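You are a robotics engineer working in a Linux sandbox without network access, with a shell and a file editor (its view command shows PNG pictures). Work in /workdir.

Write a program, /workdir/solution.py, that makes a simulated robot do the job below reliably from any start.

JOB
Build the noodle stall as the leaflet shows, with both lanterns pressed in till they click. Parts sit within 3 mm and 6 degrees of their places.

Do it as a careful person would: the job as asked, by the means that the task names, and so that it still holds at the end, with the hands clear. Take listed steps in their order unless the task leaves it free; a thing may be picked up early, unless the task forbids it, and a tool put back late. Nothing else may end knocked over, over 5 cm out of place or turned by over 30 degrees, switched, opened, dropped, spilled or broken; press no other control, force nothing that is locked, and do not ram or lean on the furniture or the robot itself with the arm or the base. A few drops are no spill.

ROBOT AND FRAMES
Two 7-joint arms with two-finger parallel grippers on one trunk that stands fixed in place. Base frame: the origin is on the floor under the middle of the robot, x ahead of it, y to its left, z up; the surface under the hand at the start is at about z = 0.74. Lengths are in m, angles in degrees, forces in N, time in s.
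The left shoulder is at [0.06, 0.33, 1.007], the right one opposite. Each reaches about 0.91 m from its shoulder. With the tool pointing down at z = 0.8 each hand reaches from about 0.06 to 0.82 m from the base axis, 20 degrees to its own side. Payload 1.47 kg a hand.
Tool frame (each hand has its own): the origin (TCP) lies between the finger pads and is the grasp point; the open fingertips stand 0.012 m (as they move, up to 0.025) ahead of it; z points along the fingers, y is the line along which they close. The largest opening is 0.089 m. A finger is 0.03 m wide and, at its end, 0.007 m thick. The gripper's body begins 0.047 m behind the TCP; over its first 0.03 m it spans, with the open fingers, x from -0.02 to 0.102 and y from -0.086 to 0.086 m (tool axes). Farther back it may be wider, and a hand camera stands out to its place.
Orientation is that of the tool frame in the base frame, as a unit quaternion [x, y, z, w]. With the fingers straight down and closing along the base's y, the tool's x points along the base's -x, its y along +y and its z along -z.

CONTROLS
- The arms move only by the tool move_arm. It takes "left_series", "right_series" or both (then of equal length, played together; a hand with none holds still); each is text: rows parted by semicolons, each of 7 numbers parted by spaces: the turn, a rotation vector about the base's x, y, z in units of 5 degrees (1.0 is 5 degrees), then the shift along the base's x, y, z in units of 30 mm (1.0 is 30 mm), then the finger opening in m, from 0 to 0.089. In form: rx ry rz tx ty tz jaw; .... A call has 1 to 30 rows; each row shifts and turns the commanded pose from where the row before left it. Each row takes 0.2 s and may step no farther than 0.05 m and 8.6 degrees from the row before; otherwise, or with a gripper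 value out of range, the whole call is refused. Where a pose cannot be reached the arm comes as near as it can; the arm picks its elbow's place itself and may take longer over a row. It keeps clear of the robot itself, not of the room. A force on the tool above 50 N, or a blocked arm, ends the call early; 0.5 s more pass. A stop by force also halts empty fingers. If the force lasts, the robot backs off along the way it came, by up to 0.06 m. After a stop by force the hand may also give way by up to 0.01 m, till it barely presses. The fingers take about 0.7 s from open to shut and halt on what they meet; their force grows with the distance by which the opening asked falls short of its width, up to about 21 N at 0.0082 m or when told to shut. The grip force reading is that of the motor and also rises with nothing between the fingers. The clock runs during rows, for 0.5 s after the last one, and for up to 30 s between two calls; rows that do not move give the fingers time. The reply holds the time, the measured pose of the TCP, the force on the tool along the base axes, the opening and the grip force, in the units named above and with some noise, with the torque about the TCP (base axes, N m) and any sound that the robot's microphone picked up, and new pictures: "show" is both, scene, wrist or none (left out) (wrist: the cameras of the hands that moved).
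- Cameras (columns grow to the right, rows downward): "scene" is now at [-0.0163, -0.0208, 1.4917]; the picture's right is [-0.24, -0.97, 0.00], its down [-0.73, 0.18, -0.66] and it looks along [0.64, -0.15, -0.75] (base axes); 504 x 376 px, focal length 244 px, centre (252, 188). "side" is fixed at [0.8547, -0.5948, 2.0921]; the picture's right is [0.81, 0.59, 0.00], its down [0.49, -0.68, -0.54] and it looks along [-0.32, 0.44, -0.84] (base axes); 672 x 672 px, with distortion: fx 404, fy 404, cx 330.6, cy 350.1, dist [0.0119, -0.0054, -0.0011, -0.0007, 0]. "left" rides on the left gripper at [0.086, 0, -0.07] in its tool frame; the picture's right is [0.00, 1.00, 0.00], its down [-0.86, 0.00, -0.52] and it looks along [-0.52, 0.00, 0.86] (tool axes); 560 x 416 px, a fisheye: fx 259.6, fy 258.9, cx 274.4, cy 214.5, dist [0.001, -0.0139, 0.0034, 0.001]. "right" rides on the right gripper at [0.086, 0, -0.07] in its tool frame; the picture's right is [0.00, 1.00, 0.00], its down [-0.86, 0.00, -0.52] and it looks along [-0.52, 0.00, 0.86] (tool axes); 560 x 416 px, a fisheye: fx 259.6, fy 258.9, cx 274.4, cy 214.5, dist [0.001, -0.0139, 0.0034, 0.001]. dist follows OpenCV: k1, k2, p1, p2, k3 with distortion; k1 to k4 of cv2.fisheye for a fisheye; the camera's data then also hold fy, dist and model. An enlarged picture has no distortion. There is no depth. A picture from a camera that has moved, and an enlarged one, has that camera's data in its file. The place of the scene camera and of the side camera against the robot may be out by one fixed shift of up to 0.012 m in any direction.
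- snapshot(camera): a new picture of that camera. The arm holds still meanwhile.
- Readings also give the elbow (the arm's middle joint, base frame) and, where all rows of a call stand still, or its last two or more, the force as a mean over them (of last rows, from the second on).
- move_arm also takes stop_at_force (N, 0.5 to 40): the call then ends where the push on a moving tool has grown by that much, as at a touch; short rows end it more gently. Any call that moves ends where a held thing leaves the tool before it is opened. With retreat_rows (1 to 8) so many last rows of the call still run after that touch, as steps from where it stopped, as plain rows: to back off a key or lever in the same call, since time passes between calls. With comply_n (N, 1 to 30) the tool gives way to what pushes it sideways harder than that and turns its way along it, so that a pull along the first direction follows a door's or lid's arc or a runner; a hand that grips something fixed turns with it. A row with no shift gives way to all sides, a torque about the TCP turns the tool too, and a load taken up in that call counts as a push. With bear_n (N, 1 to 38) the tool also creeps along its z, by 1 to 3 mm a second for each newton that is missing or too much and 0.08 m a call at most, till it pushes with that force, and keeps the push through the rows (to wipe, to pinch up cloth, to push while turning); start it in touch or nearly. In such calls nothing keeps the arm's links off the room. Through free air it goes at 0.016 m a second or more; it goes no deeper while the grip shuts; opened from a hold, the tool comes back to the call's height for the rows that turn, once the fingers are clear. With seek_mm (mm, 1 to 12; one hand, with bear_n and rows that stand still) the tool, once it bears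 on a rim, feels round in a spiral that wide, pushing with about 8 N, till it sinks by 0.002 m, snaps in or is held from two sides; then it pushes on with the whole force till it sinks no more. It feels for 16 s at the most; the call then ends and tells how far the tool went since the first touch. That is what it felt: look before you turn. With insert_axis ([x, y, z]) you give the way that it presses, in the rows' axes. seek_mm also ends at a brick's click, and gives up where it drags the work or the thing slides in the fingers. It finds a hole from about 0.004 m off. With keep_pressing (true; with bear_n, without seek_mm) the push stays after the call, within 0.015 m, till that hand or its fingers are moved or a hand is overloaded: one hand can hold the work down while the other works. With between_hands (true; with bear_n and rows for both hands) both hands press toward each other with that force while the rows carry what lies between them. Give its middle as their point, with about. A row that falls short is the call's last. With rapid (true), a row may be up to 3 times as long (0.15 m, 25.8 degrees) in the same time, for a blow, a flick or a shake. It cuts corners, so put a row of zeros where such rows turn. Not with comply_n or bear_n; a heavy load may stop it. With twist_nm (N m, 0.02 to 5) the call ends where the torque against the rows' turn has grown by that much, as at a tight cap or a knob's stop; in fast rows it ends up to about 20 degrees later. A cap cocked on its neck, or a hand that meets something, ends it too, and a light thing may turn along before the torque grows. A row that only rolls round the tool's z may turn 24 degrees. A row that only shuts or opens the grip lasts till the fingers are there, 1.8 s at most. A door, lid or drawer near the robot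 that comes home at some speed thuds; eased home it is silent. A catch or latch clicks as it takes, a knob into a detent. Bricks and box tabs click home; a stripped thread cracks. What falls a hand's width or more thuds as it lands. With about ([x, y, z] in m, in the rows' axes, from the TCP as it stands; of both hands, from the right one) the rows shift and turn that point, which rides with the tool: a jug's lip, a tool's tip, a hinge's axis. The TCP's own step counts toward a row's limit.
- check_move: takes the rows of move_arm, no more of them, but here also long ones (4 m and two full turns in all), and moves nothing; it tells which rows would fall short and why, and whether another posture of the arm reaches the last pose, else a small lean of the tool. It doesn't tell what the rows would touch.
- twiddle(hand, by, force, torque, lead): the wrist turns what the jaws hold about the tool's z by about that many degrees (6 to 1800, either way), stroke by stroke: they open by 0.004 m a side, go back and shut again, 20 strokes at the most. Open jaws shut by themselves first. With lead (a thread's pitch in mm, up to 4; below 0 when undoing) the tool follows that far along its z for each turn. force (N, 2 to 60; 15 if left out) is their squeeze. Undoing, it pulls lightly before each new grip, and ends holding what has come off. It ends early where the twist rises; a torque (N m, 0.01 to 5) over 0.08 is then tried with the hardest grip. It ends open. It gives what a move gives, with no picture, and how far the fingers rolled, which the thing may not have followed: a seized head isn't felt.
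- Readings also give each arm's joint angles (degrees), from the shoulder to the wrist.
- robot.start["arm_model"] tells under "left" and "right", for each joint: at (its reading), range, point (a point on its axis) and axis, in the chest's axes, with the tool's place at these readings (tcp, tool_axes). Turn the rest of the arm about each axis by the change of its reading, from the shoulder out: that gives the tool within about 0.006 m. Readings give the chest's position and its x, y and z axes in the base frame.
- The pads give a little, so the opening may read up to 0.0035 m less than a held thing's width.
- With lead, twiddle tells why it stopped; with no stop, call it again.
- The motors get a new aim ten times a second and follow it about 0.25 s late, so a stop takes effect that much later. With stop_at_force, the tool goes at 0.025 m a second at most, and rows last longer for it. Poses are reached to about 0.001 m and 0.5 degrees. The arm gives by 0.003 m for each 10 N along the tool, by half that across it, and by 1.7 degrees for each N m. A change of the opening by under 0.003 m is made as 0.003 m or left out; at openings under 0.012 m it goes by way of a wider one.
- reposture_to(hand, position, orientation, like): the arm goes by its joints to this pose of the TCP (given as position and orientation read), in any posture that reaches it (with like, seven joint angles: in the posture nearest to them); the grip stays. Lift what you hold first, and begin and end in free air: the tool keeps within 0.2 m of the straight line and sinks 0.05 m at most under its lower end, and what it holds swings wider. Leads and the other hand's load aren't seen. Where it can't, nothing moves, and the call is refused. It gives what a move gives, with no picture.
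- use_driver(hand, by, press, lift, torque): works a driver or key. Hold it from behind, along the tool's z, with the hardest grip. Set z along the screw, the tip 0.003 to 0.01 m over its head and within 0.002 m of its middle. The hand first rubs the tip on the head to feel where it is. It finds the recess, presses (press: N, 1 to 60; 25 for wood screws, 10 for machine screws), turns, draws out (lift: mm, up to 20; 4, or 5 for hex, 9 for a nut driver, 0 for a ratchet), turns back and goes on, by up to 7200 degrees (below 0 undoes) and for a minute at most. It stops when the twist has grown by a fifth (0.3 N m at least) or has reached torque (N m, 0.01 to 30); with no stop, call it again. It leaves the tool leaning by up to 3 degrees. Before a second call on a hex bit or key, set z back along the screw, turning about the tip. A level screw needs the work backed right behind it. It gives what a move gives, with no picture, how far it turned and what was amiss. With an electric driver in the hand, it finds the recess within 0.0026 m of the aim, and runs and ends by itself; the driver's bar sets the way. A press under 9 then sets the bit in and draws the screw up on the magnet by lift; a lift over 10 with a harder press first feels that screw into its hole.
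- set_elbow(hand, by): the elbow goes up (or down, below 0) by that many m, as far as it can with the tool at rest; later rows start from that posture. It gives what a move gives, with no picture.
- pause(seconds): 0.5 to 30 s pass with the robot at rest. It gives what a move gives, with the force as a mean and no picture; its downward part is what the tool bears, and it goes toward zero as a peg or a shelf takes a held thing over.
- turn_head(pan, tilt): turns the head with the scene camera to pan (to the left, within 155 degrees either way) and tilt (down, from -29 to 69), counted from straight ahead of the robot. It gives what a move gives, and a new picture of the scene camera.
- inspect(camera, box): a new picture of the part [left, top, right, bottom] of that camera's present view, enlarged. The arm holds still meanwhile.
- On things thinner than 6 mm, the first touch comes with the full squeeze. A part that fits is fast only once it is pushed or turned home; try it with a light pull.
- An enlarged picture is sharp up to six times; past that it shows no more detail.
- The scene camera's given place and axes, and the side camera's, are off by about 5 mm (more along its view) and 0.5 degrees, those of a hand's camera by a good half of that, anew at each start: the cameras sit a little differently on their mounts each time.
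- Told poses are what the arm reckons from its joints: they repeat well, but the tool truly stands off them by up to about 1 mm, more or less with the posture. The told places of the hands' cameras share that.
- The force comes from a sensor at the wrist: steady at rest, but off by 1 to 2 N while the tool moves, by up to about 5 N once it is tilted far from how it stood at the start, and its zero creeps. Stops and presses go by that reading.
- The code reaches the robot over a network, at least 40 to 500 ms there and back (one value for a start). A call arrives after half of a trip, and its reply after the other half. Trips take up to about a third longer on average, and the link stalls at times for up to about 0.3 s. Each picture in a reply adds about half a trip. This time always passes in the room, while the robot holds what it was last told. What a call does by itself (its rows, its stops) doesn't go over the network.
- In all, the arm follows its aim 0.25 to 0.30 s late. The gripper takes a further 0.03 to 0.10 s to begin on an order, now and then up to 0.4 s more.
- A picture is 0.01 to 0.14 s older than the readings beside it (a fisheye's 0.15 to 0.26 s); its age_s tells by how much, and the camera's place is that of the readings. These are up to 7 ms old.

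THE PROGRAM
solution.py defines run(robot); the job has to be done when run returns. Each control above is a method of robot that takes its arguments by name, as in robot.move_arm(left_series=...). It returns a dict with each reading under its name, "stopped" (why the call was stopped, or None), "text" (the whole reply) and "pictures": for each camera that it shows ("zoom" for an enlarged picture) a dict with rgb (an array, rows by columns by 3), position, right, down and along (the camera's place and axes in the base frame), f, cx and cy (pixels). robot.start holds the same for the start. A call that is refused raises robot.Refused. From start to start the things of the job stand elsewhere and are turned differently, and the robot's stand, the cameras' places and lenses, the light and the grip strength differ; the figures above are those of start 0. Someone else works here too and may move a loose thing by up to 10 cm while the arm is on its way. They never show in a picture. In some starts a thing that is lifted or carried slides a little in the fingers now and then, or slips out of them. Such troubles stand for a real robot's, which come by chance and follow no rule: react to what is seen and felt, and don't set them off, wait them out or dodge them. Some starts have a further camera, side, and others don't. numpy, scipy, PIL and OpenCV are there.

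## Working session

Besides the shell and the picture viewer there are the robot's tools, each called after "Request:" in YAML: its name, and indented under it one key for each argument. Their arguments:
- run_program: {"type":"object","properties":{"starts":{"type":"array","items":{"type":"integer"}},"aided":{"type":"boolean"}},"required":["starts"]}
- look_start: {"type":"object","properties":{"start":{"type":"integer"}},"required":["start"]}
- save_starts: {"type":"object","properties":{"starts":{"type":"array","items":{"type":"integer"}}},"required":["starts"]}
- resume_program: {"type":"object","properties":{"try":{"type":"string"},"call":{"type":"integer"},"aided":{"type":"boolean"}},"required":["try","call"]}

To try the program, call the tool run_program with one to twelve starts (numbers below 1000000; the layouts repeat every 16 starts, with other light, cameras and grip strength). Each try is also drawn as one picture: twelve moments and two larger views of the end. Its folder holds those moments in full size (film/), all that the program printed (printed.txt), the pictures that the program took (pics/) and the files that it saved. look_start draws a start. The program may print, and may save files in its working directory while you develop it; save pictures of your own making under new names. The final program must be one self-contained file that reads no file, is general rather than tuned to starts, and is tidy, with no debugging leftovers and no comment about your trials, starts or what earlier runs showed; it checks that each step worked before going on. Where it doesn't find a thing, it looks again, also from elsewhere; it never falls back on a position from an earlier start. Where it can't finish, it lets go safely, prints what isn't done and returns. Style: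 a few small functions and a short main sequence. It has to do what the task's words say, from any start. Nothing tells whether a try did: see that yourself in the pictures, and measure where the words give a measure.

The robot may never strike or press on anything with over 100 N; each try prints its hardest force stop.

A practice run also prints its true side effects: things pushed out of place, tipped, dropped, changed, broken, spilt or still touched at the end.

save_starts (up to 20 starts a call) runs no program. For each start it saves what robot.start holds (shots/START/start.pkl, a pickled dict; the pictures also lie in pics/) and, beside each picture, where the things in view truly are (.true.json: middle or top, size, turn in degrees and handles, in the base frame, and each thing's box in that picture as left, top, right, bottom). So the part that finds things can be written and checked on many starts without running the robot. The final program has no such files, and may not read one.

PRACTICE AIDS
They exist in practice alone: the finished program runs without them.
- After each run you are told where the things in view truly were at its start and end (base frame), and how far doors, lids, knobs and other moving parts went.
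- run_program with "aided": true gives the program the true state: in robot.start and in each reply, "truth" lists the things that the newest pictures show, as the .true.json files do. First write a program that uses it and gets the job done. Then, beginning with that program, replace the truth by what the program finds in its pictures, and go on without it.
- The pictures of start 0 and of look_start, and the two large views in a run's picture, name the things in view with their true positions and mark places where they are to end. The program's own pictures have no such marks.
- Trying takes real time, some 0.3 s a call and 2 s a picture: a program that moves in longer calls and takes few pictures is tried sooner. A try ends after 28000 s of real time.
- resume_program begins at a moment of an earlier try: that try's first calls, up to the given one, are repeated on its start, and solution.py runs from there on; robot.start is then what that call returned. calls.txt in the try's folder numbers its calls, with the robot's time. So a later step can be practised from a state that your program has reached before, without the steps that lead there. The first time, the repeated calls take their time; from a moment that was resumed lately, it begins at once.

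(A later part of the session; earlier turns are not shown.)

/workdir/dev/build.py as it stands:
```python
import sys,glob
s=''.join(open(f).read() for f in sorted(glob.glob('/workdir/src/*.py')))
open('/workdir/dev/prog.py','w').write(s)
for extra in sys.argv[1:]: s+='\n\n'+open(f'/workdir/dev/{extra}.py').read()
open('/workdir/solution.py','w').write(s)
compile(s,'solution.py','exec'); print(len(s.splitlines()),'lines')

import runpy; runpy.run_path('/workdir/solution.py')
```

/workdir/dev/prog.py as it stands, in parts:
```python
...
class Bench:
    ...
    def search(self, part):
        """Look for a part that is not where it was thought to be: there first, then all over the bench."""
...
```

```bash
cd /workdir; cat src/d_arm.py
```

```text
# ---------------------------------------------------------------- the arms

DOWN = pose(turn=180 * Y)
LOOKING_JAW, WIDEST_JAW = 60, 88
STILL = [0] * 6


def fingertip(opening):
    """How far the fingertips stand ahead of the tool point."""
    return np.sqrt(55 ** 2 - (opening / 2 - 9) ** 2) - 29.9


@lru_cache(None)
def gripper(narrow, wide):
    """The room that the hand takes up, in the tool frame, while it opens from narrow to wide."""
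    tip, root, solids = fingertip(narrow), fingertip(wide), []
    for side in PAIR:
        def ring(dx, outer, z):
            outer = min(wide / 2 + outer, 90)
            return oblong(dx, outer - narrow / 2, z, y=side * (outer + narrow / 2) / 2)
        solids += [Solid(BLACK, ring(31, 7, root - 45), ring(31, 7, tip - 3), ring(26, 7, tip)),
                   Solid(BLACK, ring(20, 13, root - 45), ring(20, 13, tip - 10)),
                   Solid(BLACK, ring(30, 19, root - 55), ring(30, 19, tip - 37)),
                   Solid(BLACK, ring(26, 55, -95), ring(26, 55, tip - 55), ring(26, 30, tip - 44))]
    solids += [Solid(WHITE, oblong(84, 112, -155), oblong(80, 112, -85), oblong(58, 110, -42, x=5)),
               box(BLACK, 30, 50, -122, -78, x=-46), lathe(WHITE, (48, -290), (48, -155)),
               beam(BLACK, 34, (70, -61), (30, -115), (30, -145), (116, -100), (116, -61))]
    return Kind("hand", Shape(*solids), BLACK, downs=())


def steps_to(start, end, length, turn=6):
    """Poses on the straight way to the end, at most this far apart."""
    shift, about = end[:3, 3] - start[:3, 3], rotvec(end @ inv(start))
    count = int(max(norm(shift) / length, norm(about) / turn)) + 1
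    shares = np.arange(1, count + 1)[:, None] / count
    return list(pose(start[:3, 3] + shares * shift, shares * about) @ pose(turn=rotvec(start)))


class Arm:
    """One arm with its gripper and camera. aim is the pose it was last told, T the pose it reports."""

    def __init__(self, robot, side):
        self.robot, self.side, self.load, self.drift = robot, side, None, np.eye(4)
        joints = robot.start["arm_model"][side]
        self.shoulder = (np.array(robot.start["chest position"]) + joints["point"][1]) * 1000
        self.roll_sign = np.sign(np.dot(joints["axis"][6], joints["tool_axes"][2]))
        self.turn_sign = np.sign(joints["axis"][0][2])
        self.read(robot.start)
        self.aim, self.jaw, self.bias = self.T, self.width, self.force
        self.lens = robot.start["pictures"][side]
        self.mount, self.correction = inv(self.T) @ camera_pose(self.lens), np.eye(4)

    def read(self, reply):
        def value(name):
            return np.array(reply[f"{self.side}_{name}"], float)
        turn = Rotation.from_quat(value("orientation")).as_rotvec(degrees=True)
        self.T = self.drift @ pose(value("position") * 1000, turn)
        self.width, self.force = float(value("gripper_width")) * 1000, value("contact_force")
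        self.elbow, self.joints = value("elbow") * 1000, value("joint angles")
        self.roll = self.roll_sign * self.joints[6]
        self.stopped, self.text = reply["stopped"], reply["text"]
        if self.load:
            self.load.T = self.T @ self.hold

    def posture(self, T):
        """With the elbow up: the strain of these tool poses (inf: out of reach), the roll, wrist and elbow."""
        axis = T[..., :3, 2]
        flange = T[..., :3, 3] - 247 * axis
        forearm = unit(flange - self.shoulder)
        for _ in range(5):
            offset = unit(forearm - dot(forearm, axis)[..., None] * axis)
            wrist = flange - 76 * offset
            out, reach = unit(wrist - self.shoulder), norm(wrist - self.shoulder, axis=-1)
            up = unit(Z - out[..., 2:] * out)
            bend = np.arccos(((reach ** 2 + 351 ** 2 - 298 ** 2) / (702 * reach)).clip(-1, 1))[..., None]
            forearm = np.cos(bend + 0.22) * out - np.sin(bend + 0.22) * up
        roll = np.degrees(np.arctan2(-dot(offset, T[..., :3, 1]), dot(offset, T[..., :3, 0])))
        twist = angle(np.cross(axis, forearm), np.cross(out, up))
        limits = [(reach - 590) / 48, (310 - reach) / 48, (210 - norm((wrist - self.shoulder)[..., :2], axis=-1)) / 80,
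                  (280 - norm(wrist - self.shoulder * (1, -1, 1), axis=-1)) / 100, (twist - 75) / 40,
                  (45 - angle(forearm, axis)) / 20, (angle(forearm, axis) - 130) / 22]
        strain = sum(np.where(limit > 1, np.inf, 2 * limit.clip(0) ** 2) for limit in limits)
        return strain, roll, wrist, wrist - 351 * (np.cos(bend) * out - np.sin(bend) * up)

    def strain(self, T):
        strain, roll = self.posture(T)[:2]
        return strain + np.interp(np.abs(roll), (120, 140, 160, 172), (0, 0.3, 1, 6), right=np.inf)

    def hand(self):
        return Thing(gripper(round(self.width), round(self.width)), self.T)

    def outline(self):
        """Points on the hand and on what it holds, in the tool frame."""
        width = round(self.width if self.load else self.jaw)
        points = gripper(width, width).shape.outline
        return np.r_[points, carry(self.hold, self.load.shape.outline)] if self.load else points

    def rows(self, path):
        poses = np.array([self.aim, *path])
        return np.c_[rotvec(poses[1:] @ inv(poses[:-1])) / 5, np.diff(poses[:, :3, 3], axis=0) / 30]

    def series(self, rows):
        lines = (" ".join(f"{value:.5f}" for value in [*row, self.jaw / 1000]) for row in rows)
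        return {f"{self.side}_series": "; ".join(lines)}

    def reaches(self, path):
        try:
            return "short" not in self.robot.check_move(**self.series(self.rows(path)))["text"]
        except self.robot.Refused:
            return False

    def send(self, rows, **options):
        self.read(self.robot.move_arm(**self.series(rows), **options))
        if self.load and self.width < (self.span + self.jaw) / 2:
            part, self.load, self.aim = self.load, None, self.T
            part.lost = True
            raise Trouble(f"the {part.kind.name} slipped out of the fingers")

    def play(self, poses, **options):
        """Run through the poses in one call. Returns how far from the last one the tool ends (inf: it was stopped)."""
        self.send([*self.rows(poses), STILL], **options)
        offset = inv(poses[-1]) @ self.T
        off = np.inf if self.stopped else max(norm(offset[:3, 3]), 2 * norm(rotvec(offset)))
        self.aim = self.T if self.stopped or off > 1.8 and not options else poses[-1]
        return off

    def follow(self, path, **options):
        """Run through the poses, one a row, and let a lagging arm catch up. Returns whether it got to the end."""
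        while path:
            path = steps_to(self.aim, path[0], 40, 8) + path[1:]
            poses, path = path[:29], path[29:]
            off = self.play(poses, **options)
            if 10 < off < 60 and not options and norm(self.force) < 10:
                off = self.play(steps_to(self.aim, poses[-1], 10))
            if off > 10:
                return False
        return True

    def move(self, T, length=20):
        if not self.follow(steps_to(self.aim, T, length)):
            raise Trouble(f"the {self.side} arm did not get through")

    def settle(self, T, within=0.35):
        """Move to the pose and take out what the readings say is left over."""
        self.move(T, 8)
        for _ in range(3):
            offset = inv(T) @ self.T
            if norm((self.T - T)[:2, 3]) < within and norm(rotvec(offset)) < within:
                break
            self.move(self.aim @ inv(offset), 8)
        self.bias = self.force

    def lower(self, distance, force, length, way=-Z):
        """Go straight down, or that way, until something resists. Returns whether anything did."""
        start, before = self.aim, self.T
        if self.follow(steps_to(start, pose(distance * way) @ start, length), stop_at_force=force):
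            return False
        self.aim = pose(dot((self.T - before)[:3, 3], way) * way) @ start
        return True

    def descend(self, T, length):
        """Move over the pose and go down to it, unless something resists. Returns whether it got there."""
        height = max(self.aim[2, 3] - T[2, 3], 0)
        self.move(raised(T, height), 8)
        return not self.lower(height, 6, length)

    def relax(self):
        """Give way until nothing pushes on the tool."""
        for _ in range(4):
            push = self.force - self.bias
            if norm(push) > 1.6:
                self.send([np.r_[0, 0, 0, push * 0.4 / 30], STILL])
        self.aim = self.T

    def press(self, force):
        """Push down with this force while giving way to the sides. Returns whether something clicked."""
        self.send([STILL] * 8, bear_n=force, comply_n=1.5, insert_axis=[0, 0, -1])
        clicked = "snap" in self.text or "click" in self.text
        self.relax()
        return clicked

    def seek(self, radius, force):
        """Feel round for the hole under what the hand holds, and push it down there."""
        self.send([STILL], bear_n=force, seek_mm=radius, insert_axis=[0, 0, -1])
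        self.relax()

    def dab(self, distance):
        """Go down very gently. Where something catches, try a little to one side after another."""
        start = self.aim
        for count in range(1, 20):
            if not self.lower(self.aim[2, 3] - start[2, 3] + distance, 1, 1):
                self.move(raised(start, -distance))
                return True
            aside = carry(spins(137.5 * count), 0.5 * count ** 0.5 * X)
            self.move(raised(pose(aside) @ start, self.aim[2, 3] - start[2, 3] + 1.5))
        return False

    def grip(self, opening):
        self.jaw = opening
        self.send([STILL])

    def lift_elbow(self):
        shortfall = self.posture(self.T)[3][2] - self.elbow[2]
        if shortfall > 20:
            self.read(self.robot.set_elbow(hand=self.side, by=(shortfall - 8) / 1000))
            self.aim = self.T

    def twisted(self):
        return np.abs(self.joints[[0, 2, 4]]).max() > 110 or self.joints[5] < 10

    def untwist(self):
        """Change to a posture that leaves every joint room to turn. The hand must be in free air."""
        T = inv(self.drift) @ self.aim
        x, y, _ = T[:3, 3] - self.shoulder
        like = [40 + self.turn_sign * np.degrees(np.arctan2(y, x)), -35, -35, 125, -20, 80,
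                self.roll_sign * self.posture(self.aim)[1]]
        with suppress(self.robot.Refused):
            self.read(self.robot.reposture_to(hand=self.side, position=(T[:3, 3] / 1000).tolist(), like=like,
                                              orientation=Rotation.from_matrix(T[:3, :3]).as_quat().tolist()))
            self.aim = self.T

    def look(self, points):
        """An enlarged picture that shows these points."""
        local = carry(inv(self.T @ self.mount), points)
        pixels = unit(local[:, :2]) * np.radians(angle(local, Z)).clip(0, 0.8)[:, None] * self.lens["f"]
        picture = enlarge(self.robot, self.side, self.lens, pixels)
        return View(picture, self.drift @ camera_pose(picture) @ self.correction, [self.hand()])

    def correct(self, change):
        """Take it that the arm stands off its readings by this much more."""
        self.drift, self.T, self.aim = change @ self.drift, change @ self.T, change @ self.aim
        if self.load:
            self.load.T = self.T @ self.hold


class Head:
    """The head's camera. drift is how far it stands off its told pose."""

    def __init__(self, robot):
        self.robot, self.lens, self.drift = robot, robot.start["pictures"]["scene"], np.eye(4)

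    def turn(self, pan):
        self.lens = self.robot.turn_head(pan=pan, tilt=48)["pictures"]["scene"]

    def look(self, points=None):
        """An enlarged picture that shows these points, or all that there is to see."""
        local = np.array([(-9, -9, 1), (9, 9, 1)]) if points is None else \
            carry(inv(self.drift @ camera_pose(self.lens)), points)
        picture = enlarge(self.robot, "scene", self.lens, local[:, :2] / local[:, 2:] * self.lens["f"])
        return View(picture, self.drift @ camera_pose(picture))

    def correct(self, change):
        self.drift = change @ self.drift


def enlarge(robot, camera, lens, pixels):
    """The part of a camera's view round these pixels, which are counted from its centre."""
    size, centre = np.array(lens["rgb"].shape[1::-1]), np.array([lens["cx"], lens["cy"]])
    low, high = pixels.min(0) + centre, pixels.max(0) + centre
    half = np.maximum((high - low) / 2 + 10, 48).clip(0, size / 2)
    middle = ((low + high) / 2).clip(half, size - half)
    corners = np.r_[middle - half, middle + half].astype(int).tolist()
    return robot.inspect(camera=camera, box=corners)["pictures"]["zoom"]
```

```bash
cd /workdir/dev; python3 build.py; cd ..; grep -nE "open\(|imwrite|pickle|truth|savez|debug|LOG" solution.py | head; grep -c "print(" solution.py; python3 -m pyflakes solution.py 2>/dev/null | head; cp solution.py dev/final_054.py; md5sum solution.py
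```

```text
1872 lines
3
b0e7b8c2dfd02f85e6eb5a662cbca22b  solution.py
```

Request:
run_program:
  starts: [116,117,118,119,120,121,122,123,124,125,126,127]

```text
start 116: the program ran to its end; ended at 1822 s after 979 calls; force stops 0; side effects: none; picture: runs/054_start116/film.png
truly, at the start (base frame, m): stall post middle [0.68, -0.322, 0.817], turned -90.0 degrees; stall post middle [0.68, -0.382, 0.817], turned -90.0 degrees; stall post middle [0.68, -0.442, 0.817], turned -90.0 degrees; stall post middle [0.68, -0.502, 0.817], turned -90.0 degrees; peg stool middle [0.726, -0.29, 0.761], turned 94.0 degrees; peg stool middle [0.762, -0.483, 0.761], turned 13.0 degrees; peg stool middle [0.603, -0.587, 0.761], turned 53.0 degrees; menu wall middle [0.51, 0.143, 0.803], turned -90.0 degrees; window wall middle [0.462, 0.193, 0.788], turned -90.0 degrees; window wall middle [0.462, 0.093, 0.788], turned -90.0 degrees; counter block middle [0.474, -0.152, 0.775], turned -90.0 degrees; counter plank middle [0.415, -0.152, 0.762], turned -90.0 degrees; noodle pot middle [0.392, -0.276, 0.764], turned -1.0 degrees; gable beam middle [0.565, -0.382, 0.774], turned 0.0 degrees; gable beam middle [0.515, -0.382, 0.774], turned 0.0 degrees; shop curtain middle [0.462, -0.427, 0.77], turned -90.0 degrees
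truly, at the end (base frame, m): stall post middle [0.578, -0.076, 0.823], turned -57.0 degrees; stall post middle [0.674, -0.237, 0.823], turned -77.0 degrees; stall post middle [0.673, -0.076, 0.823], turned -58.0 degrees; stall post middle [0.578, -0.237, 0.823], turned -59.0 degrees; peg stool middle [0.539, -0.11, 0.776], turned 158.0 degrees; peg stool middle [0.538, -0.202, 0.776], turned -73.0 degrees; peg stool middle [0.538, -0.156, 0.776], turned 109.0 degrees; menu wall middle [0.673, -0.156, 0.809], turned -90.0 degrees; window wall middle [0.63, -0.077, 0.794], turned 180.0 degrees; window wall middle [0.63, -0.236, 0.794], turned -180.0 degrees; counter block middle [0.578, -0.156, 0.781], turned -90.0 degrees; counter plank middle [0.578, -0.156, 0.81], turned -90.0 degrees; noodle pot middle [0.579, -0.156, 0.822], turned 20.0 degrees; gable beam middle [0.626, -0.076, 0.904], turned 90.0 degrees; gable beam middle [0.626, -0.237, 0.904], turned 90.0 degrees; shop curtain middle [0.566, -0.156, 0.876], turned -90.0 degrees
Trying again: the roof slipped out of the fingers.
The stall is built.

start 117: the program ran to its end; ended at 1463 s after 932 calls; force stops 0; side effects: none; picture: runs/054_start117/film.png
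truly, at the start (base frame, m): stall post middle [0.53, -0.372, 0.817], turned -90.0 degrees; stall post middle [0.53, -0.432, 0.817], turned -90.0 degrees; stall post middle [0.53, -0.492, 0.817], turned -90.0 degrees; stall post middle [0.53, -0.552, 0.817], turned -90.0 degrees; peg stool middle [0.489, -0.373, 0.77], turned -19.0 degrees; peg stool middle [0.651, -0.517, 0.761], turned -69.0 degrees; peg stool middle [0.547, -0.62, 0.77], turned -47.0 degrees; menu wall middle [0.36, 0.093, 0.803], turned -90.0 degrees; window wall middle [0.312, 0.143, 0.788], turned -90.0 degrees; window wall middle [0.312, 0.043, 0.788], turned -90.0 degrees; counter block middle [0.324, -0.202, 0.775], turned -90.0 degrees; counter plank middle [0.265, -0.202, 0.762], turned -90.0 degrees; noodle pot middle [0.274, -0.421, 0.764], turned 101.0 degrees; gable beam middle [0.415, -0.432, 0.774], turned 0.0 degrees; gable beam middle [0.365, -0.432, 0.774], turned 0.0 degrees; shop curtain middle [0.312, -0.477, 0.77], turned -90.0 degrees
truly, at the end (base frame, m): stall post middle [0.523, -0.127, 0.823], turned -56.0 degrees; stall post middle [0.427, -0.127, 0.823], turned -44.0 degrees; stall post middle [0.427, -0.287, 0.823], turned -59.0 degrees; stall post middle [0.523, -0.287, 0.823], turned -59.0 degrees; peg stool middle [0.388, -0.253, 0.776], turned -146.0 degrees; peg stool middle [0.388, -0.207, 0.776], turned -141.0 degrees; peg stool middle [0.388, -0.161, 0.776], turned -126.0 degrees; menu wall middle [0.523, -0.207, 0.809], turned -90.0 degrees; window wall middle [0.48, -0.287, 0.794], turned -180.0 degrees; window wall middle [0.479, -0.127, 0.794], turned -180.0 degrees; counter block middle [0.427, -0.207, 0.781], turned -90.0 degrees; counter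 plank middle [0.427, -0.207, 0.81], turned -90.0 degrees; noodle pot middle [0.428, -0.207, 0.822], turned -126.0 degrees; gable beam middle [0.475, -0.126, 0.904], turned 90.0 degrees; gable beam middle [0.476, -0.287, 0.904], turned 90.0 degrees; shop curtain middle [0.416, -0.206, 0.876], turned -90.0 degrees
The stall is built.

start 118: the program ran to its end; ended at 1762 s after 1020 calls; force stops 0; side effects: none; picture: runs/054_start118/film.png
truly, at the start (base frame, m): stall post middle [0.63, -0.322, 0.817], turned -90.0 degrees; stall post middle [0.63, -0.382, 0.817], turned -90.0 degrees; stall post middle [0.63, -0.442, 0.817], turned -90.0 degrees; stall post middle [0.63, -0.502, 0.817], turned -90.0 degrees; peg stool middle [0.684, -0.387, 0.761], turned -140.0 degrees; peg stool middle [0.685, -0.468, 0.761], turned -40.0 degrees; peg stool middle [0.371, -0.424, 0.77], turned -103.0 degrees; menu wall middle [0.46, 0.143, 0.803], turned -90.0 degrees; window wall middle [0.412, 0.193, 0.788], turned -90.0 degrees; window wall middle [0.412, 0.093, 0.788], turned -90.0 degrees; counter block middle [0.566, 0.042, 0.775], turned -112.0 degrees; counter plank middle [0.365, -0.152, 0.762], turned -90.0 degrees; noodle pot middle [0.31, -0.324, 0.751], turned 85.0 degrees; gable beam middle [0.515, -0.382, 0.774], turned 0.0 degrees; gable beam middle [0.465, -0.382, 0.774], turned 0.0 degrees; shop curtain middle [0.412, -0.427, 0.77], turned -90.0 degrees
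truly, at the end (base frame, m): stall post middle [0.527, -0.077, 0.823], turned -60.0 degrees; stall post middle [0.623, -0.077, 0.823], turned -61.0 degrees; stall post middle [0.527, -0.237, 0.823], turned -77.0 degrees; stall post middle [0.623, -0.237, 0.823], turned -63.0 degrees; peg stool middle [0.488, -0.111, 0.776], turned 26.0 degrees; peg stool middle [0.489, -0.203, 0.776], turned 11.0 degrees; peg stool middle [0.488, -0.157, 0.776], turned -85.0 degrees; menu wall middle [0.623, -0.157, 0.809], turned -90.0 degrees; window wall middle [0.58, -0.237, 0.794], turned -180.0 degrees; window wall middle [0.58, -0.077, 0.794], turned -180.0 degrees; counter block middle [0.527, -0.156, 0.781], turned -90.0 degrees; counter plank middle [0.528, -0.157, 0.81], turned -90.0 degrees; noodle pot middle [0.529, -0.157, 0.822], turned 34.0 degrees; gable beam middle [0.576, -0.076, 0.904], turned 90.0 degrees; gable beam middle [0.576, -0.237, 0.904], turned 90.0 degrees; shop curtain middle [0.516, -0.158, 0.876], turned -90.0 degrees
The stall is built.

start 119: the program ran to its end; ended at 1889 s after 1162 calls; force stops 0; side effects: none; picture: runs/054_start119/film.png
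truly, at the start (base frame, m): stall post middle [0.68, -0.272, 0.817], turned -90.0 degrees; stall post middle [0.68, -0.332, 0.817], turned -90.0 degrees; stall post middle [0.68, -0.392, 0.817], turned -90.0 degrees; stall post middle [0.68, -0.452, 0.817], turned -90.0 degrees; peg stool middle [0.735, -0.281, 0.753], turned 82.0 degrees; peg stool middle [0.768, -0.408, 0.761], turned 139.0 degrees; peg stool middle [0.666, -0.546, 0.761], turned 54.0 degrees; menu wall middle [0.51, 0.193, 0.803], turned -90.0 degrees; window wall middle [0.462, 0.243, 0.788], turned -90.0 degrees; window wall middle [0.462, 0.143, 0.788], turned -90.0 degrees; counter block middle [0.545, 0.052, 0.775], turned 174.0 degrees; counter plank middle [0.415, -0.102, 0.762], turned -90.0 degrees; noodle pot middle [0.606, -0.251, 0.764], turned 56.0 degrees; gable beam middle [0.565, -0.332, 0.774], turned 0.0 degrees; gable beam middle [0.515, -0.332, 0.774], turned 0.0 degrees; shop curtain middle [0.462, -0.377, 0.77], turned -90.0 degrees
truly, at the end (base frame, m): stall post middle [0.578, -0.186, 0.823], turned -54.0 degrees; stall post middle [0.672, -0.025, 0.823], turned -59.0 degrees; stall post middle [0.577, -0.025, 0.823], turned -58.0 degrees; stall post middle [0.674, -0.185, 0.823], turned -57.0 degrees; peg stool middle [0.538, -0.152, 0.776], turned -146.0 degrees; peg stool middle [0.538, -0.06, 0.776], turned 114.0 degrees; peg stool middle [0.538, -0.106, 0.776], turned 74.0 degrees; menu wall middle [0.675, -0.105, 0.809], turned -90.0 degrees; window wall middle [0.629, -0.024, 0.794], turned -180.0 degrees; window wall middle [0.63, -0.186, 0.794], turned -180.0 degrees; counter block middle [0.577, -0.106, 0.781], turned 90.0 degrees; counter plank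 middle [0.578, -0.105, 0.81], turned -90.0 degrees; noodle pot middle [0.578, -0.105, 0.822], turned 59.0 degrees; gable beam middle [0.626, -0.185, 0.904], turned 91.0 degrees; gable beam middle [0.625, -0.025, 0.904], turned 91.0 degrees; shop curtain middle [0.566, -0.105, 0.876], turned -89.0 degrees
Trying again: the sign does not go in.
The stall is built.

start 120: the program ran to its end; ended at 1380 s after 894 calls; force stops 0; side effects: none; picture: runs/054_start120/film.png
truly, at the start (base frame, m): stall post middle [0.68, -0.272, 0.817], turned -90.0 degrees; stall post middle [0.68, -0.332, 0.817], turned -90.0 degrees; stall post middle [0.68, -0.392, 0.817], turned -90.0 degrees; stall post middle [0.68, -0.452, 0.817], turned -90.0 degrees; peg stool middle [0.698, -0.237, 0.77], turned 154.0 degrees; peg stool middle [0.808, -0.376, 0.761], turned -135.0 degrees; peg stool middle [0.534, -0.479, 0.77], turned -4.0 degrees; menu wall middle [0.51, 0.193, 0.803], turned -90.0 degrees; window wall middle [0.462, 0.243, 0.788], turned -90.0 degrees; window wall middle [0.462, 0.143, 0.788], turned -90.0 degrees; counter block middle [0.474, -0.102, 0.775], turned -90.0 degrees; counter plank middle [0.415, -0.102, 0.762], turned -90.0 degrees; noodle pot middle [0.414, -0.324, 0.764], turned -139.0 degrees; gable beam middle [0.565, -0.332, 0.774], turned 0.0 degrees; gable beam middle [0.495, -0.263, 0.774], turned 4.0 degrees; shop curtain middle [0.462, -0.377, 0.77], turned -90.0 degrees
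truly, at the end (base frame, m): stall post middle [0.577, -0.026, 0.823], turned -58.0 degrees; stall post middle [0.673, -0.026, 0.823], turned -60.0 degrees; stall post middle [0.577, -0.187, 0.823], turned -75.0 degrees; stall post middle [0.673, -0.187, 0.823], turned -59.0 degrees; peg stool middle [0.538, -0.061, 0.776], turned -148.0 degrees; peg stool middle [0.538, -0.152, 0.776], turned 76.0 degrees; peg stool middle [0.538, -0.107, 0.776], turned 45.0 degrees; menu wall middle [0.673, -0.107, 0.809], turned -90.0 degrees; window wall middle [0.629, -0.027, 0.794], turned -180.0 degrees; window wall middle [0.63, -0.187, 0.794], turned -180.0 degrees; counter block middle [0.577, -0.107, 0.781], turned -90.0 degrees; counter plank middle [0.578, -0.107, 0.81], turned -90.0 degrees; noodle pot middle [0.578, -0.107, 0.822], turned -101.0 degrees; gable beam middle [0.626, -0.026, 0.904], turned 90.0 degrees; gable beam middle [0.626, -0.187, 0.904], turned 90.0 degrees; shop curtain middle [0.566, -0.106, 0.876], turned -90.0 degrees
The stall is built.

start 121: the program ran to its end; ended at 1497 s after 911 calls; force stops 0; side effects: none; picture: runs/054_start121/film.png
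truly, at the start (base frame, m): stall post middle [0.63, -0.272, 0.817], turned -90.0 degrees; stall post middle [0.63, -0.332, 0.817], turned -90.0 degrees; stall post middle [0.63, -0.392, 0.817], turned -90.0 degrees; stall post middle [0.63, -0.452, 0.817], turned -90.0 degrees; peg stool middle [0.786, -0.408, 0.761], turned -74.0 degrees; peg stool middle [0.73, -0.346, 0.761], turned 179.0 degrees; peg stool middle [0.565, -0.467, 0.77], turned 93.0 degrees; menu wall middle [0.46, 0.193, 0.803], turned -90.0 degrees; window wall middle [0.412, 0.243, 0.788], turned -90.0 degrees; window wall middle [0.412, 0.143, 0.788], turned -90.0 degrees; counter block middle [0.421, -0.072, 0.775], turned 95.0 degrees; counter plank middle [0.365, -0.102, 0.762], turned -90.0 degrees; noodle pot middle [0.354, -0.424, 0.764], turned 105.0 degrees; gable beam middle [0.515, -0.332, 0.774], turned 0.0 degrees; gable beam middle [0.476, -0.356, 0.774], turned -6.0 degrees; shop curtain middle [0.412, -0.377, 0.77], turned -90.0 degrees
truly, at the end (base frame, m): stall post middle [0.526, -0.187, 0.823], turned -75.0 degrees; stall post middle [0.622, -0.187, 0.823], turned -74.0 degrees; stall post middle [0.623, -0.027, 0.823], turned -60.0 degrees; stall post middle [0.527, -0.027, 0.823], turned -42.0 degrees; peg stool middle [0.487, -0.153, 0.776], turned 155.0 degrees; peg stool middle [0.488, -0.06, 0.776], turned 154.0 degrees; peg stool middle [0.487, -0.107, 0.776], turned 112.0 degrees; menu wall middle [0.623, -0.107, 0.809], turned -91.0 degrees; window wall middle [0.58, -0.027, 0.794], turned 180.0 degrees; window wall middle [0.578, -0.187, 0.794], turned 179.0 degrees; counter block middle [0.527, -0.106, 0.781], turned 90.0 degrees; counter plank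 middle [0.527, -0.107, 0.81], turned -91.0 degrees; noodle pot middle [0.527, -0.106, 0.822], turned -125.0 degrees; gable beam middle [0.574, -0.187, 0.904], turned 90.0 degrees; gable beam middle [0.576, -0.027, 0.904], turned -90.0 degrees; shop curtain middle [0.516, -0.107, 0.876], turned -90.0 degrees
The stall is built.

start 122: the program ran to its end; ended at 1604 s after 1005 calls; force stops 0; side effects: none; picture: runs/054_start122/film.png
truly, at the start (base frame, m): stall post middle [0.53, -0.372, 0.817], turned -90.0 degrees; stall post middle [0.53, -0.432, 0.817], turned -90.0 degrees; stall post middle [0.53, -0.492, 0.817], turned -90.0 degrees; stall post middle [0.53, -0.552, 0.817], turned -90.0 degrees; peg stool middle [0.643, -0.445, 0.761], turned 157.0 degrees; peg stool middle [0.562, -0.393, 0.77], turned 3.0 degrees; peg stool middle [0.416, -0.504, 0.77], turned -5.0 degrees; menu wall middle [0.36, 0.093, 0.803], turned -90.0 degrees; window wall middle [0.312, 0.143, 0.788], turned -90.0 degrees; window wall middle [0.312, 0.043, 0.788], turned -90.0 degrees; counter block middle [0.324, -0.202, 0.775], turned -90.0 degrees; counter plank middle [0.265, -0.202, 0.762], turned -90.0 degrees; noodle pot middle [0.269, -0.444, 0.764], turned -59.0 degrees; gable beam middle [0.425, -0.399, 0.774], turned 154.0 degrees; gable beam middle [0.351, -0.455, 0.774], turned 169.0 degrees; shop curtain middle [0.312, -0.477, 0.77], turned -90.0 degrees
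truly, at the end (base frame, m): stall post middle [0.523, -0.287, 0.823], turned -73.0 degrees; stall post middle [0.426, -0.127, 0.823], turned -44.0 degrees; stall post middle [0.427, -0.287, 0.823], turned -58.0 degrees; stall post middle [0.522, -0.127, 0.823], turned -46.0 degrees; peg stool middle [0.388, -0.162, 0.776], turned -94.0 degrees; peg stool middle [0.387, -0.254, 0.776], turned 2.0 degrees; peg stool middle [0.388, -0.208, 0.776], turned 53.0 degrees; menu wall middle [0.523, -0.208, 0.809], turned -90.0 degrees; window wall middle [0.479, -0.287, 0.794], turned 180.0 degrees; window wall middle [0.479, -0.128, 0.794], turned -180.0 degrees; counter block middle [0.427, -0.207, 0.781], turned -90.0 degrees; counter plank middle [0.427, -0.208, 0.81], turned -90.0 degrees; noodle pot middle [0.426, -0.208, 0.822], turned 20.0 degrees; gable beam middle [0.475, -0.127, 0.904], turned -90.0 degrees; gable beam middle [0.475, -0.288, 0.904], turned -90.0 degrees; shop curtain middle [0.415, -0.208, 0.876], turned -90.0 degrees
The stall is built.

start 123: the program ran to its end; ended at 1752 s after 978 calls; force stops 0; side effects: none; picture: runs/054_start123/film.png
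truly, at the start (base frame, m): stall post middle [0.63, -0.372, 0.817], turned -90.0 degrees; stall post middle [0.63, -0.432, 0.817], turned -90.0 degrees; stall post middle [0.63, -0.492, 0.817], turned -90.0 degrees; stall post middle [0.63, -0.552, 0.817], turned -90.0 degrees; peg stool middle [0.591, -0.348, 0.77], turned -115.0 degrees; peg stool middle [0.676, -0.38, 0.761], turned -78.0 degrees; peg stool middle [0.523, -0.546, 0.77], turned 140.0 degrees; menu wall middle [0.46, 0.093, 0.803], turned -90.0 degrees; window wall middle [0.412, 0.143, 0.788], turned -90.0 degrees; window wall middle [0.412, 0.043, 0.788], turned -90.0 degrees; counter block middle [0.424, -0.202, 0.775], turned -90.0 degrees; counter plank middle [0.365, -0.202, 0.762], turned -90.0 degrees; noodle pot middle [0.371, -0.443, 0.764], turned -106.0 degrees; gable beam middle [0.515, -0.432, 0.774], turned 0.0 degrees; gable beam middle [0.465, -0.432, 0.774], turned 0.0 degrees; shop curtain middle [0.412, -0.477, 0.77], turned -90.0 degrees
truly, at the end (base frame, m): stall post middle [0.621, -0.288, 0.823], turned -77.0 degrees; stall post middle [0.622, -0.128, 0.823], turned -60.0 degrees; stall post middle [0.525, -0.288, 0.823], turned -124.0 degrees; stall post middle [0.525, -0.127, 0.823], turned -46.0 degrees; peg stool middle [0.486, -0.208, 0.776], turned 137.0 degrees; peg stool middle [0.486, -0.161, 0.776], turned -16.0 degrees; peg stool middle [0.486, -0.254, 0.776], turned 25.0 degrees; menu wall middle [0.621, -0.207, 0.809], turned -90.0 degrees; window wall middle [0.577, -0.288, 0.794], turned -180.0 degrees; window wall middle [0.578, -0.128, 0.794], turned -180.0 degrees; counter block middle [0.525, -0.207, 0.781], turned -90.0 degrees; counter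 plank middle [0.526, -0.208, 0.81], turned -90.0 degrees; noodle pot middle [0.526, -0.208, 0.822], turned -25.0 degrees; gable beam middle [0.574, -0.128, 0.904], turned 90.0 degrees; gable beam middle [0.574, -0.288, 0.904], turned 90.0 degrees; shop curtain middle [0.515, -0.208, 0.876], turned -90.0 degrees
Trying again: the fingers missed the stool.
The stall is built.

start 124: the program ran to its end; ended at 1923 s after 1031 calls; force stops 0; side effects: none; picture: runs/054_start124/film.png
truly, at the start (base frame, m): stall post middle [0.63, -0.322, 0.817], turned -90.0 degrees; stall post middle [0.63, -0.382, 0.817], turned -90.0 degrees; stall post middle [0.63, -0.442, 0.817], turned -90.0 degrees; stall post middle [0.63, -0.502, 0.817], turned -90.0 degrees; peg stool middle [0.663, -0.343, 0.77], turned -86.0 degrees; peg stool middle [0.581, -0.342, 0.77], turned 70.0 degrees; peg stool middle [0.443, -0.547, 0.77], turned -152.0 degrees; menu wall middle [0.46, 0.143, 0.803], turned -90.0 degrees; window wall middle [0.412, 0.193, 0.788], turned -90.0 degrees; window wall middle [0.412, 0.093, 0.788], turned -90.0 degrees; counter block middle [0.417, -0.183, 0.775], turned 93.0 degrees; counter plank middle [0.365, -0.152, 0.762], turned -90.0 degrees; noodle pot middle [0.312, -0.287, 0.751], turned 87.0 degrees; gable beam middle [0.515, -0.382, 0.774], turned 0.0 degrees; gable beam middle [0.465, -0.382, 0.774], turned 0.0 degrees; shop curtain middle [0.412, -0.427, 0.77], turned -90.0 degrees
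truly, at the end (base frame, m): stall post middle [0.526, -0.077, 0.823], turned -64.0 degrees; stall post middle [0.622, -0.077, 0.823], turned -63.0 degrees; stall post middle [0.527, -0.238, 0.823], turned -77.0 degrees; stall post middle [0.623, -0.237, 0.823], turned -60.0 degrees; peg stool middle [0.488, -0.204, 0.776], turned -58.0 degrees; peg stool middle [0.487, -0.112, 0.776], turned 78.0 degrees; peg stool middle [0.488, -0.158, 0.776], turned -90.0 degrees; menu wall middle [0.623, -0.157, 0.809], turned -90.0 degrees; window wall middle [0.579, -0.077, 0.794], turned -179.0 degrees; window wall middle [0.58, -0.238, 0.794], turned -180.0 degrees; counter block middle [0.527, -0.158, 0.781], turned 91.0 degrees; counter plank middle [0.527, -0.157, 0.81], turned -90.0 degrees; noodle pot middle [0.528, -0.157, 0.822], turned 102.0 degrees; gable beam middle [0.574, -0.077, 0.904], turned 90.0 degrees; gable beam middle [0.576, -0.237, 0.904], turned 90.0 degrees; shop curtain middle [0.516, -0.159, 0.876], turned -90.0 degrees
The stall is built.

start 125: the program ran to its end; ended at 1575 s after 951 calls; force stops 0; side effects: none; picture: runs/054_start125/film.png
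truly, at the start (base frame, m): stall post middle [0.68, -0.322, 0.817], turned -90.0 degrees; stall post middle [0.68, -0.382, 0.817], turned -90.0 degrees; stall post middle [0.68, -0.442, 0.817], turned -90.0 degrees; stall post middle [0.68, -0.502, 0.817], turned -90.0 degrees; peg stool middle [0.62, -0.322, 0.77], turned -90.0 degrees; peg stool middle [0.845, -0.473, 0.761], turned -86.0 degrees; peg stool middle [0.489, -0.573, 0.77], turned -162.0 degrees; menu wall middle [0.51, 0.143, 0.803], turned -90.0 degrees; window wall middle [0.462, 0.193, 0.788], turned -90.0 degrees; window wall middle [0.462, 0.093, 0.788], turned -90.0 degrees; counter block middle [0.594, -0.282, 0.775], turned -179.0 degrees; counter plank middle [0.415, -0.152, 0.762], turned -90.0 degrees; noodle pot middle [0.429, -0.365, 0.764], turned -146.0 degrees; gable beam middle [0.565, -0.382, 0.774], turned 0.0 degrees; gable beam middle [0.417, -0.517, 0.774], turned 4.0 degrees; shop curtain middle [0.462, -0.427, 0.77], turned -90.0 degrees
truly, at the end (base frame, m): stall post middle [0.577, -0.077, 0.823], turned -59.0 degrees; stall post middle [0.673, -0.237, 0.823], turned -76.0 degrees; stall post middle [0.673, -0.077, 0.823], turned -60.0 degrees; stall post middle [0.577, -0.237, 0.823], turned -59.0 degrees; peg stool middle [0.538, -0.11, 0.776], turned -153.0 degrees; peg stool middle [0.538, -0.203, 0.776], turned 152.0 degrees; peg stool middle [0.538, -0.156, 0.776], turned -120.0 degrees; menu wall middle [0.673, -0.156, 0.809], turned -90.0 degrees; window wall middle [0.629, -0.077, 0.794], turned 180.0 degrees; window wall middle [0.63, -0.237, 0.794], turned -180.0 degrees; counter block middle [0.577, -0.157, 0.781], turned -90.0 degrees; counter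 plank middle [0.578, -0.156, 0.81], turned -90.0 degrees; noodle pot middle [0.578, -0.156, 0.822], turned -89.0 degrees; gable beam middle [0.626, -0.076, 0.904], turned -90.0 degrees; gable beam middle [0.626, -0.237, 0.904], turned 90.0 degrees; shop curtain middle [0.567, -0.157, 0.876], turned -90.0 degrees
Trying again: the lantern slipped out of the fingers.
Trying again: the right arm did not get through.
Trying again: the right arm did not get through.
The stall is built.

start 126: the program ran to its end; ended at 1541 s after 904 calls; force stops 0; side effects: none; picture: runs/054_start126/film.png
truly, at the start (base frame, m): stall post middle [0.58, -0.272, 0.817], turned -90.0 degrees; stall post middle [0.58, -0.332, 0.817], turned -90.0 degrees; stall post middle [0.58, -0.392, 0.817], turned -90.0 degrees; stall post middle [0.58, -0.452, 0.817], turned -90.0 degrees; peg stool middle [0.696, -0.373, 0.761], turned 110.0 degrees; peg stool middle [0.516, -0.287, 0.77], turned 10.0 degrees; peg stool middle [0.418, -0.469, 0.77], turned 64.0 degrees; menu wall middle [0.41, 0.193, 0.803], turned -90.0 degrees; window wall middle [0.362, 0.243, 0.788], turned -90.0 degrees; window wall middle [0.362, 0.143, 0.788], turned -90.0 degrees; counter block middle [0.348, 0.062, 0.775], turned -171.0 degrees; counter plank middle [0.315, -0.102, 0.762], turned -90.0 degrees; noodle pot middle [0.294, -0.253, 0.764], turned -58.0 degrees; gable beam middle [0.309, -0.358, 0.774], turned 170.0 degrees; gable beam middle [0.417, -0.316, 0.774], turned 166.0 degrees; shop curtain middle [0.362, -0.377, 0.77], turned -90.0 degrees
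truly, at the end (base frame, m): stall post middle [0.477, -0.027, 0.823], turned -59.0 degrees; stall post middle [0.572, -0.187, 0.823], turned -74.0 degrees; stall post middle [0.476, -0.187, 0.823], turned -57.0 degrees; stall post middle [0.573, -0.027, 0.823], turned -46.0 degrees; peg stool middle [0.437, -0.061, 0.776], turned 165.0 degrees; peg stool middle [0.437, -0.153, 0.776], turned -104.0 degrees; peg stool middle [0.437, -0.106, 0.776], turned 114.0 degrees; menu wall middle [0.575, -0.107, 0.809], turned -90.0 degrees; window wall middle [0.528, -0.187, 0.794], turned 180.0 degrees; window wall middle [0.529, -0.027, 0.794], turned 180.0 degrees; counter block middle [0.477, -0.107, 0.781], turned 90.0 degrees; counter plank middle [0.476, -0.107, 0.81], turned -90.0 degrees; noodle pot middle [0.477, -0.106, 0.822], turned -41.0 degrees; gable beam middle [0.524, -0.187, 0.904], turned -90.0 degrees; gable beam middle [0.525, -0.027, 0.904], turned -91.0 degrees; shop curtain middle [0.465, -0.106, 0.876], turned -90.0 degrees
The stall is built.

start 127: the program ran to its end; ended at 1524 s after 929 calls; force stops 0; side effects: none; picture: runs/054_start127/film.png
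truly, at the start (base frame, m): stall post middle [0.68, -0.222, 0.817], turned -90.0 degrees; stall post middle [0.68, -0.282, 0.817], turned -90.0 degrees; stall post middle [0.68, -0.342, 0.817], turned -90.0 degrees; stall post middle [0.68, -0.402, 0.817], turned -90.0 degrees; peg stool middle [0.745, -0.337, 0.761], turned -36.0 degrees; peg stool middle [0.639, -0.276, 0.77], turned 153.0 degrees; peg stool middle [0.434, -0.338, 0.77], turned 0.0 degrees; menu wall middle [0.51, 0.243, 0.803], turned -90.0 degrees; window wall middle [0.462, 0.293, 0.788], turned -90.0 degrees; window wall middle [0.462, 0.193, 0.788], turned -90.0 degrees; counter block middle [0.474, -0.052, 0.775], turned -90.0 degrees; counter plank middle [0.415, -0.052, 0.762], turned -90.0 degrees; noodle pot middle [0.435, 0.107, 0.764], turned 122.0 degrees; gable beam middle [0.565, -0.282, 0.774], turned 0.0 degrees; gable beam middle [0.515, -0.282, 0.774], turned 0.0 degrees; shop curtain middle [0.462, -0.327, 0.77], turned -90.0 degrees
truly, at the end (base frame, m): stall post middle [0.577, -0.137, 0.823], turned -76.0 degrees; stall post middle [0.673, 0.023, 0.823], turned -73.0 degrees; stall post middle [0.577, 0.023, 0.823], turned -58.0 degrees; stall post middle [0.673, -0.137, 0.823], turned -58.0 degrees; peg stool middle [0.538, -0.01, 0.776], turned 134.0 degrees; peg stool middle [0.538, -0.102, 0.776], turned -177.0 degrees; peg stool middle [0.538, -0.057, 0.776], turned 21.0 degrees; menu wall middle [0.673, -0.057, 0.809], turned -90.0 degrees; window wall middle [0.63, 0.023, 0.794], turned 180.0 degrees; window wall middle [0.63, -0.137, 0.794], turned 180.0 degrees; counter block middle [0.577, -0.057, 0.781], turned -90.0 degrees; counter plank middle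 [0.578, -0.057, 0.81], turned -90.0 degrees; noodle pot middle [0.578, -0.058, 0.822], turned 91.0 degrees; gable beam middle [0.626, 0.024, 0.904], turned 90.0 degrees; gable beam middle [0.626, -0.137, 0.904], turned 90.0 degrees; shop curtain middle [0.566, -0.058, 0.876], turned -90.0 degrees
The stall is built.
```

```bash
cd /workdir/runs; ls 054_start116 054_start116/film; ls 054_start116/pics | tail -12; python3 -c "
from PIL import Image
print(Image.open('054_start116/film.png').size)
import glob
for f in sorted(glob.glob('054_start116/film/*'))[-3:]: print(f, Image.open(f).size if f.endswith(('png','jpg')) else '')
"; tail -15 054_start116/calls.txt | cut -c1-200
```

```text
054_start116:
calls.txt
film
film.png
pics
printed.txt
solution.py

054_start116/film:
00_0s.png
01_57s.png
02_100s.png
03_163s.png
04_293s.png
05_415s.png
06_638s.png
07_840s.png
08_1032s.png
09_1277s.png
10_1490s.png
11_1822s.png
978_zoom.json
978_zoom.png
983_zoom.json
983_zoom.png
984_zoom.json
984_zoom.png
985_zoom.json
985_zoom.png
986_zoom.json
986_zoom.png
990_zoom.json
990_zoom.png
(1280, 1000)
054_start116/film/09_1277s.png (640, 400)
054_start116/film/10_1490s.png (640, 400)
054_start116/film/11_1822s.png (640, 400)
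965 1796.5 s inspect
966 1797.0 s inspect
967 1797.7 s inspect
968 1800.1 s move_arm
969 1802.4 s move_arm
970 1804.1 s move_arm
971 1805.6 s move_arm
972 1805.9 s inspect
973 1806.5 s inspect
974 1807.0 s inspect
975 1807.6 s inspect
976 1810.6 s move_arm
977 1811.8 s check_move
978 1818.9 s move_arm
979 1821.9 s move_arm
```

View /workdir/runs/054_start116/film.png

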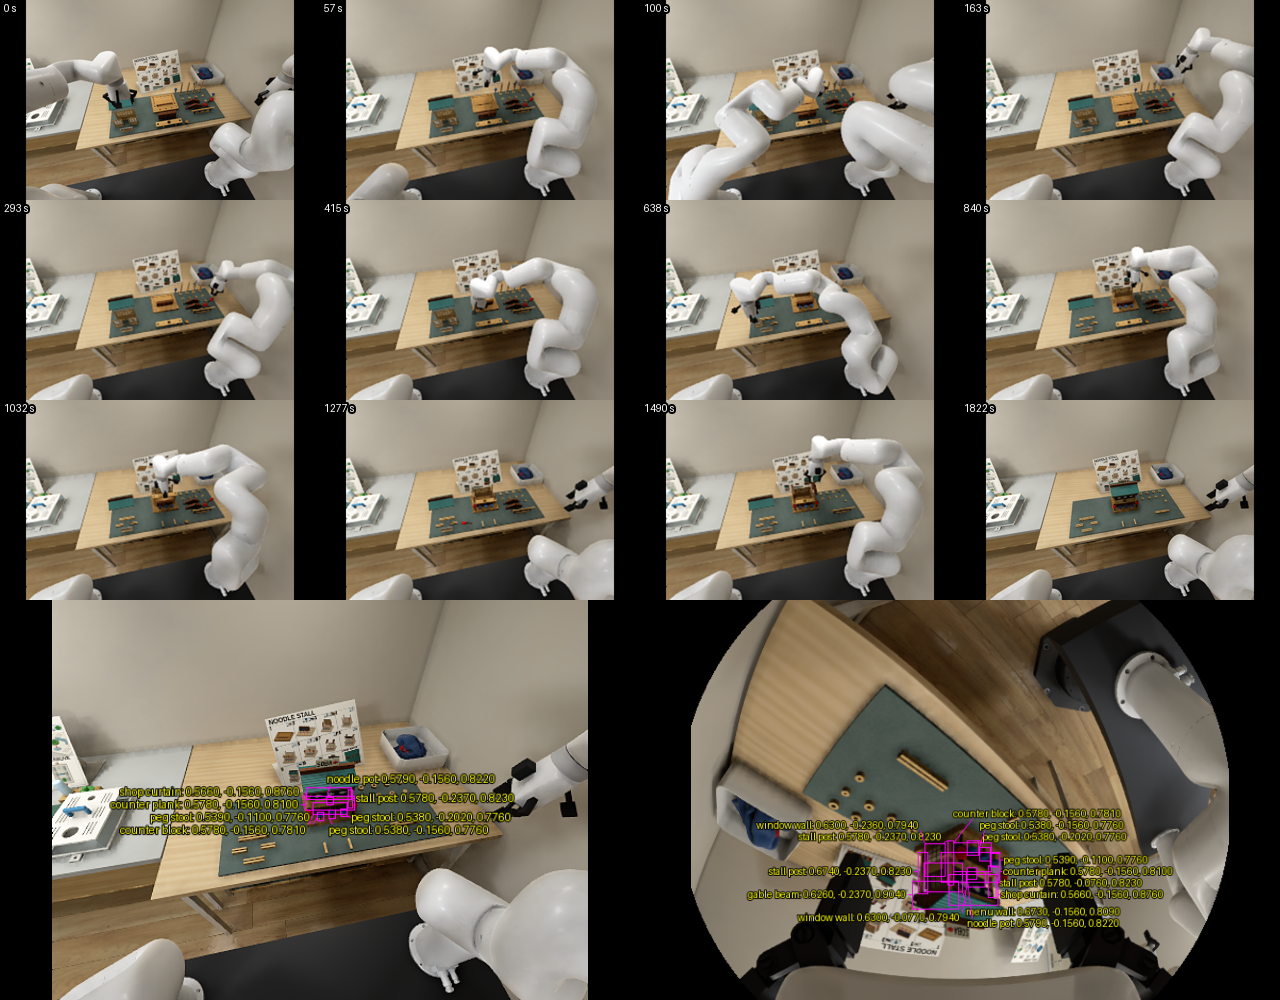

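```bash
cd /workdir/runs; cat > ../dev/end2.py <<'E'
import sys,glob,re
from PIL import Image, ImageDraw
runs=sys.argv[2:]
W,H=420,330
sheet=Image.new('RGB',(W*3,H*len(runs)))
for r,run in enumerate(runs):
    fs=sorted(glob.glob(f'/workdir/runs/{run}/pics/*_zoom.png'),key=lambda f:int(re.search(r'(\d+)_zoom',f).group(1)))[-4:]
    for c,f in enumerate([fs[0],fs[2],fs[3]]):
        im=Image.open(f).convert('RGB'); im.thumbnail((W,H))
        sheet.paste(im,(c*W,r*H))
    ImageDraw.Draw(sheet).text((4,r*H+4),run,fill=(255,255,0))
sheet.save(sys.argv[1])
E
python3 ../dev/end2.py /workdir/dev/e1.png 054_start116 054_start117 054_start118 054_start119; cat 054_start116/pics/990_zoom.json | head -c 400; ls 054_start116/pics | wc -l
```

```text
{"position": [0.4144, 0.2296, 0.9093], "right": [1.0, -0.0025, 0.0048], "down": [-0.0046, -0.8563, 0.5165], "along": [0.0028, -0.5165, -0.8563], "f": 843.2, "cx": 284.7, "cy": 274.5, "age_s": 0.211}678
```

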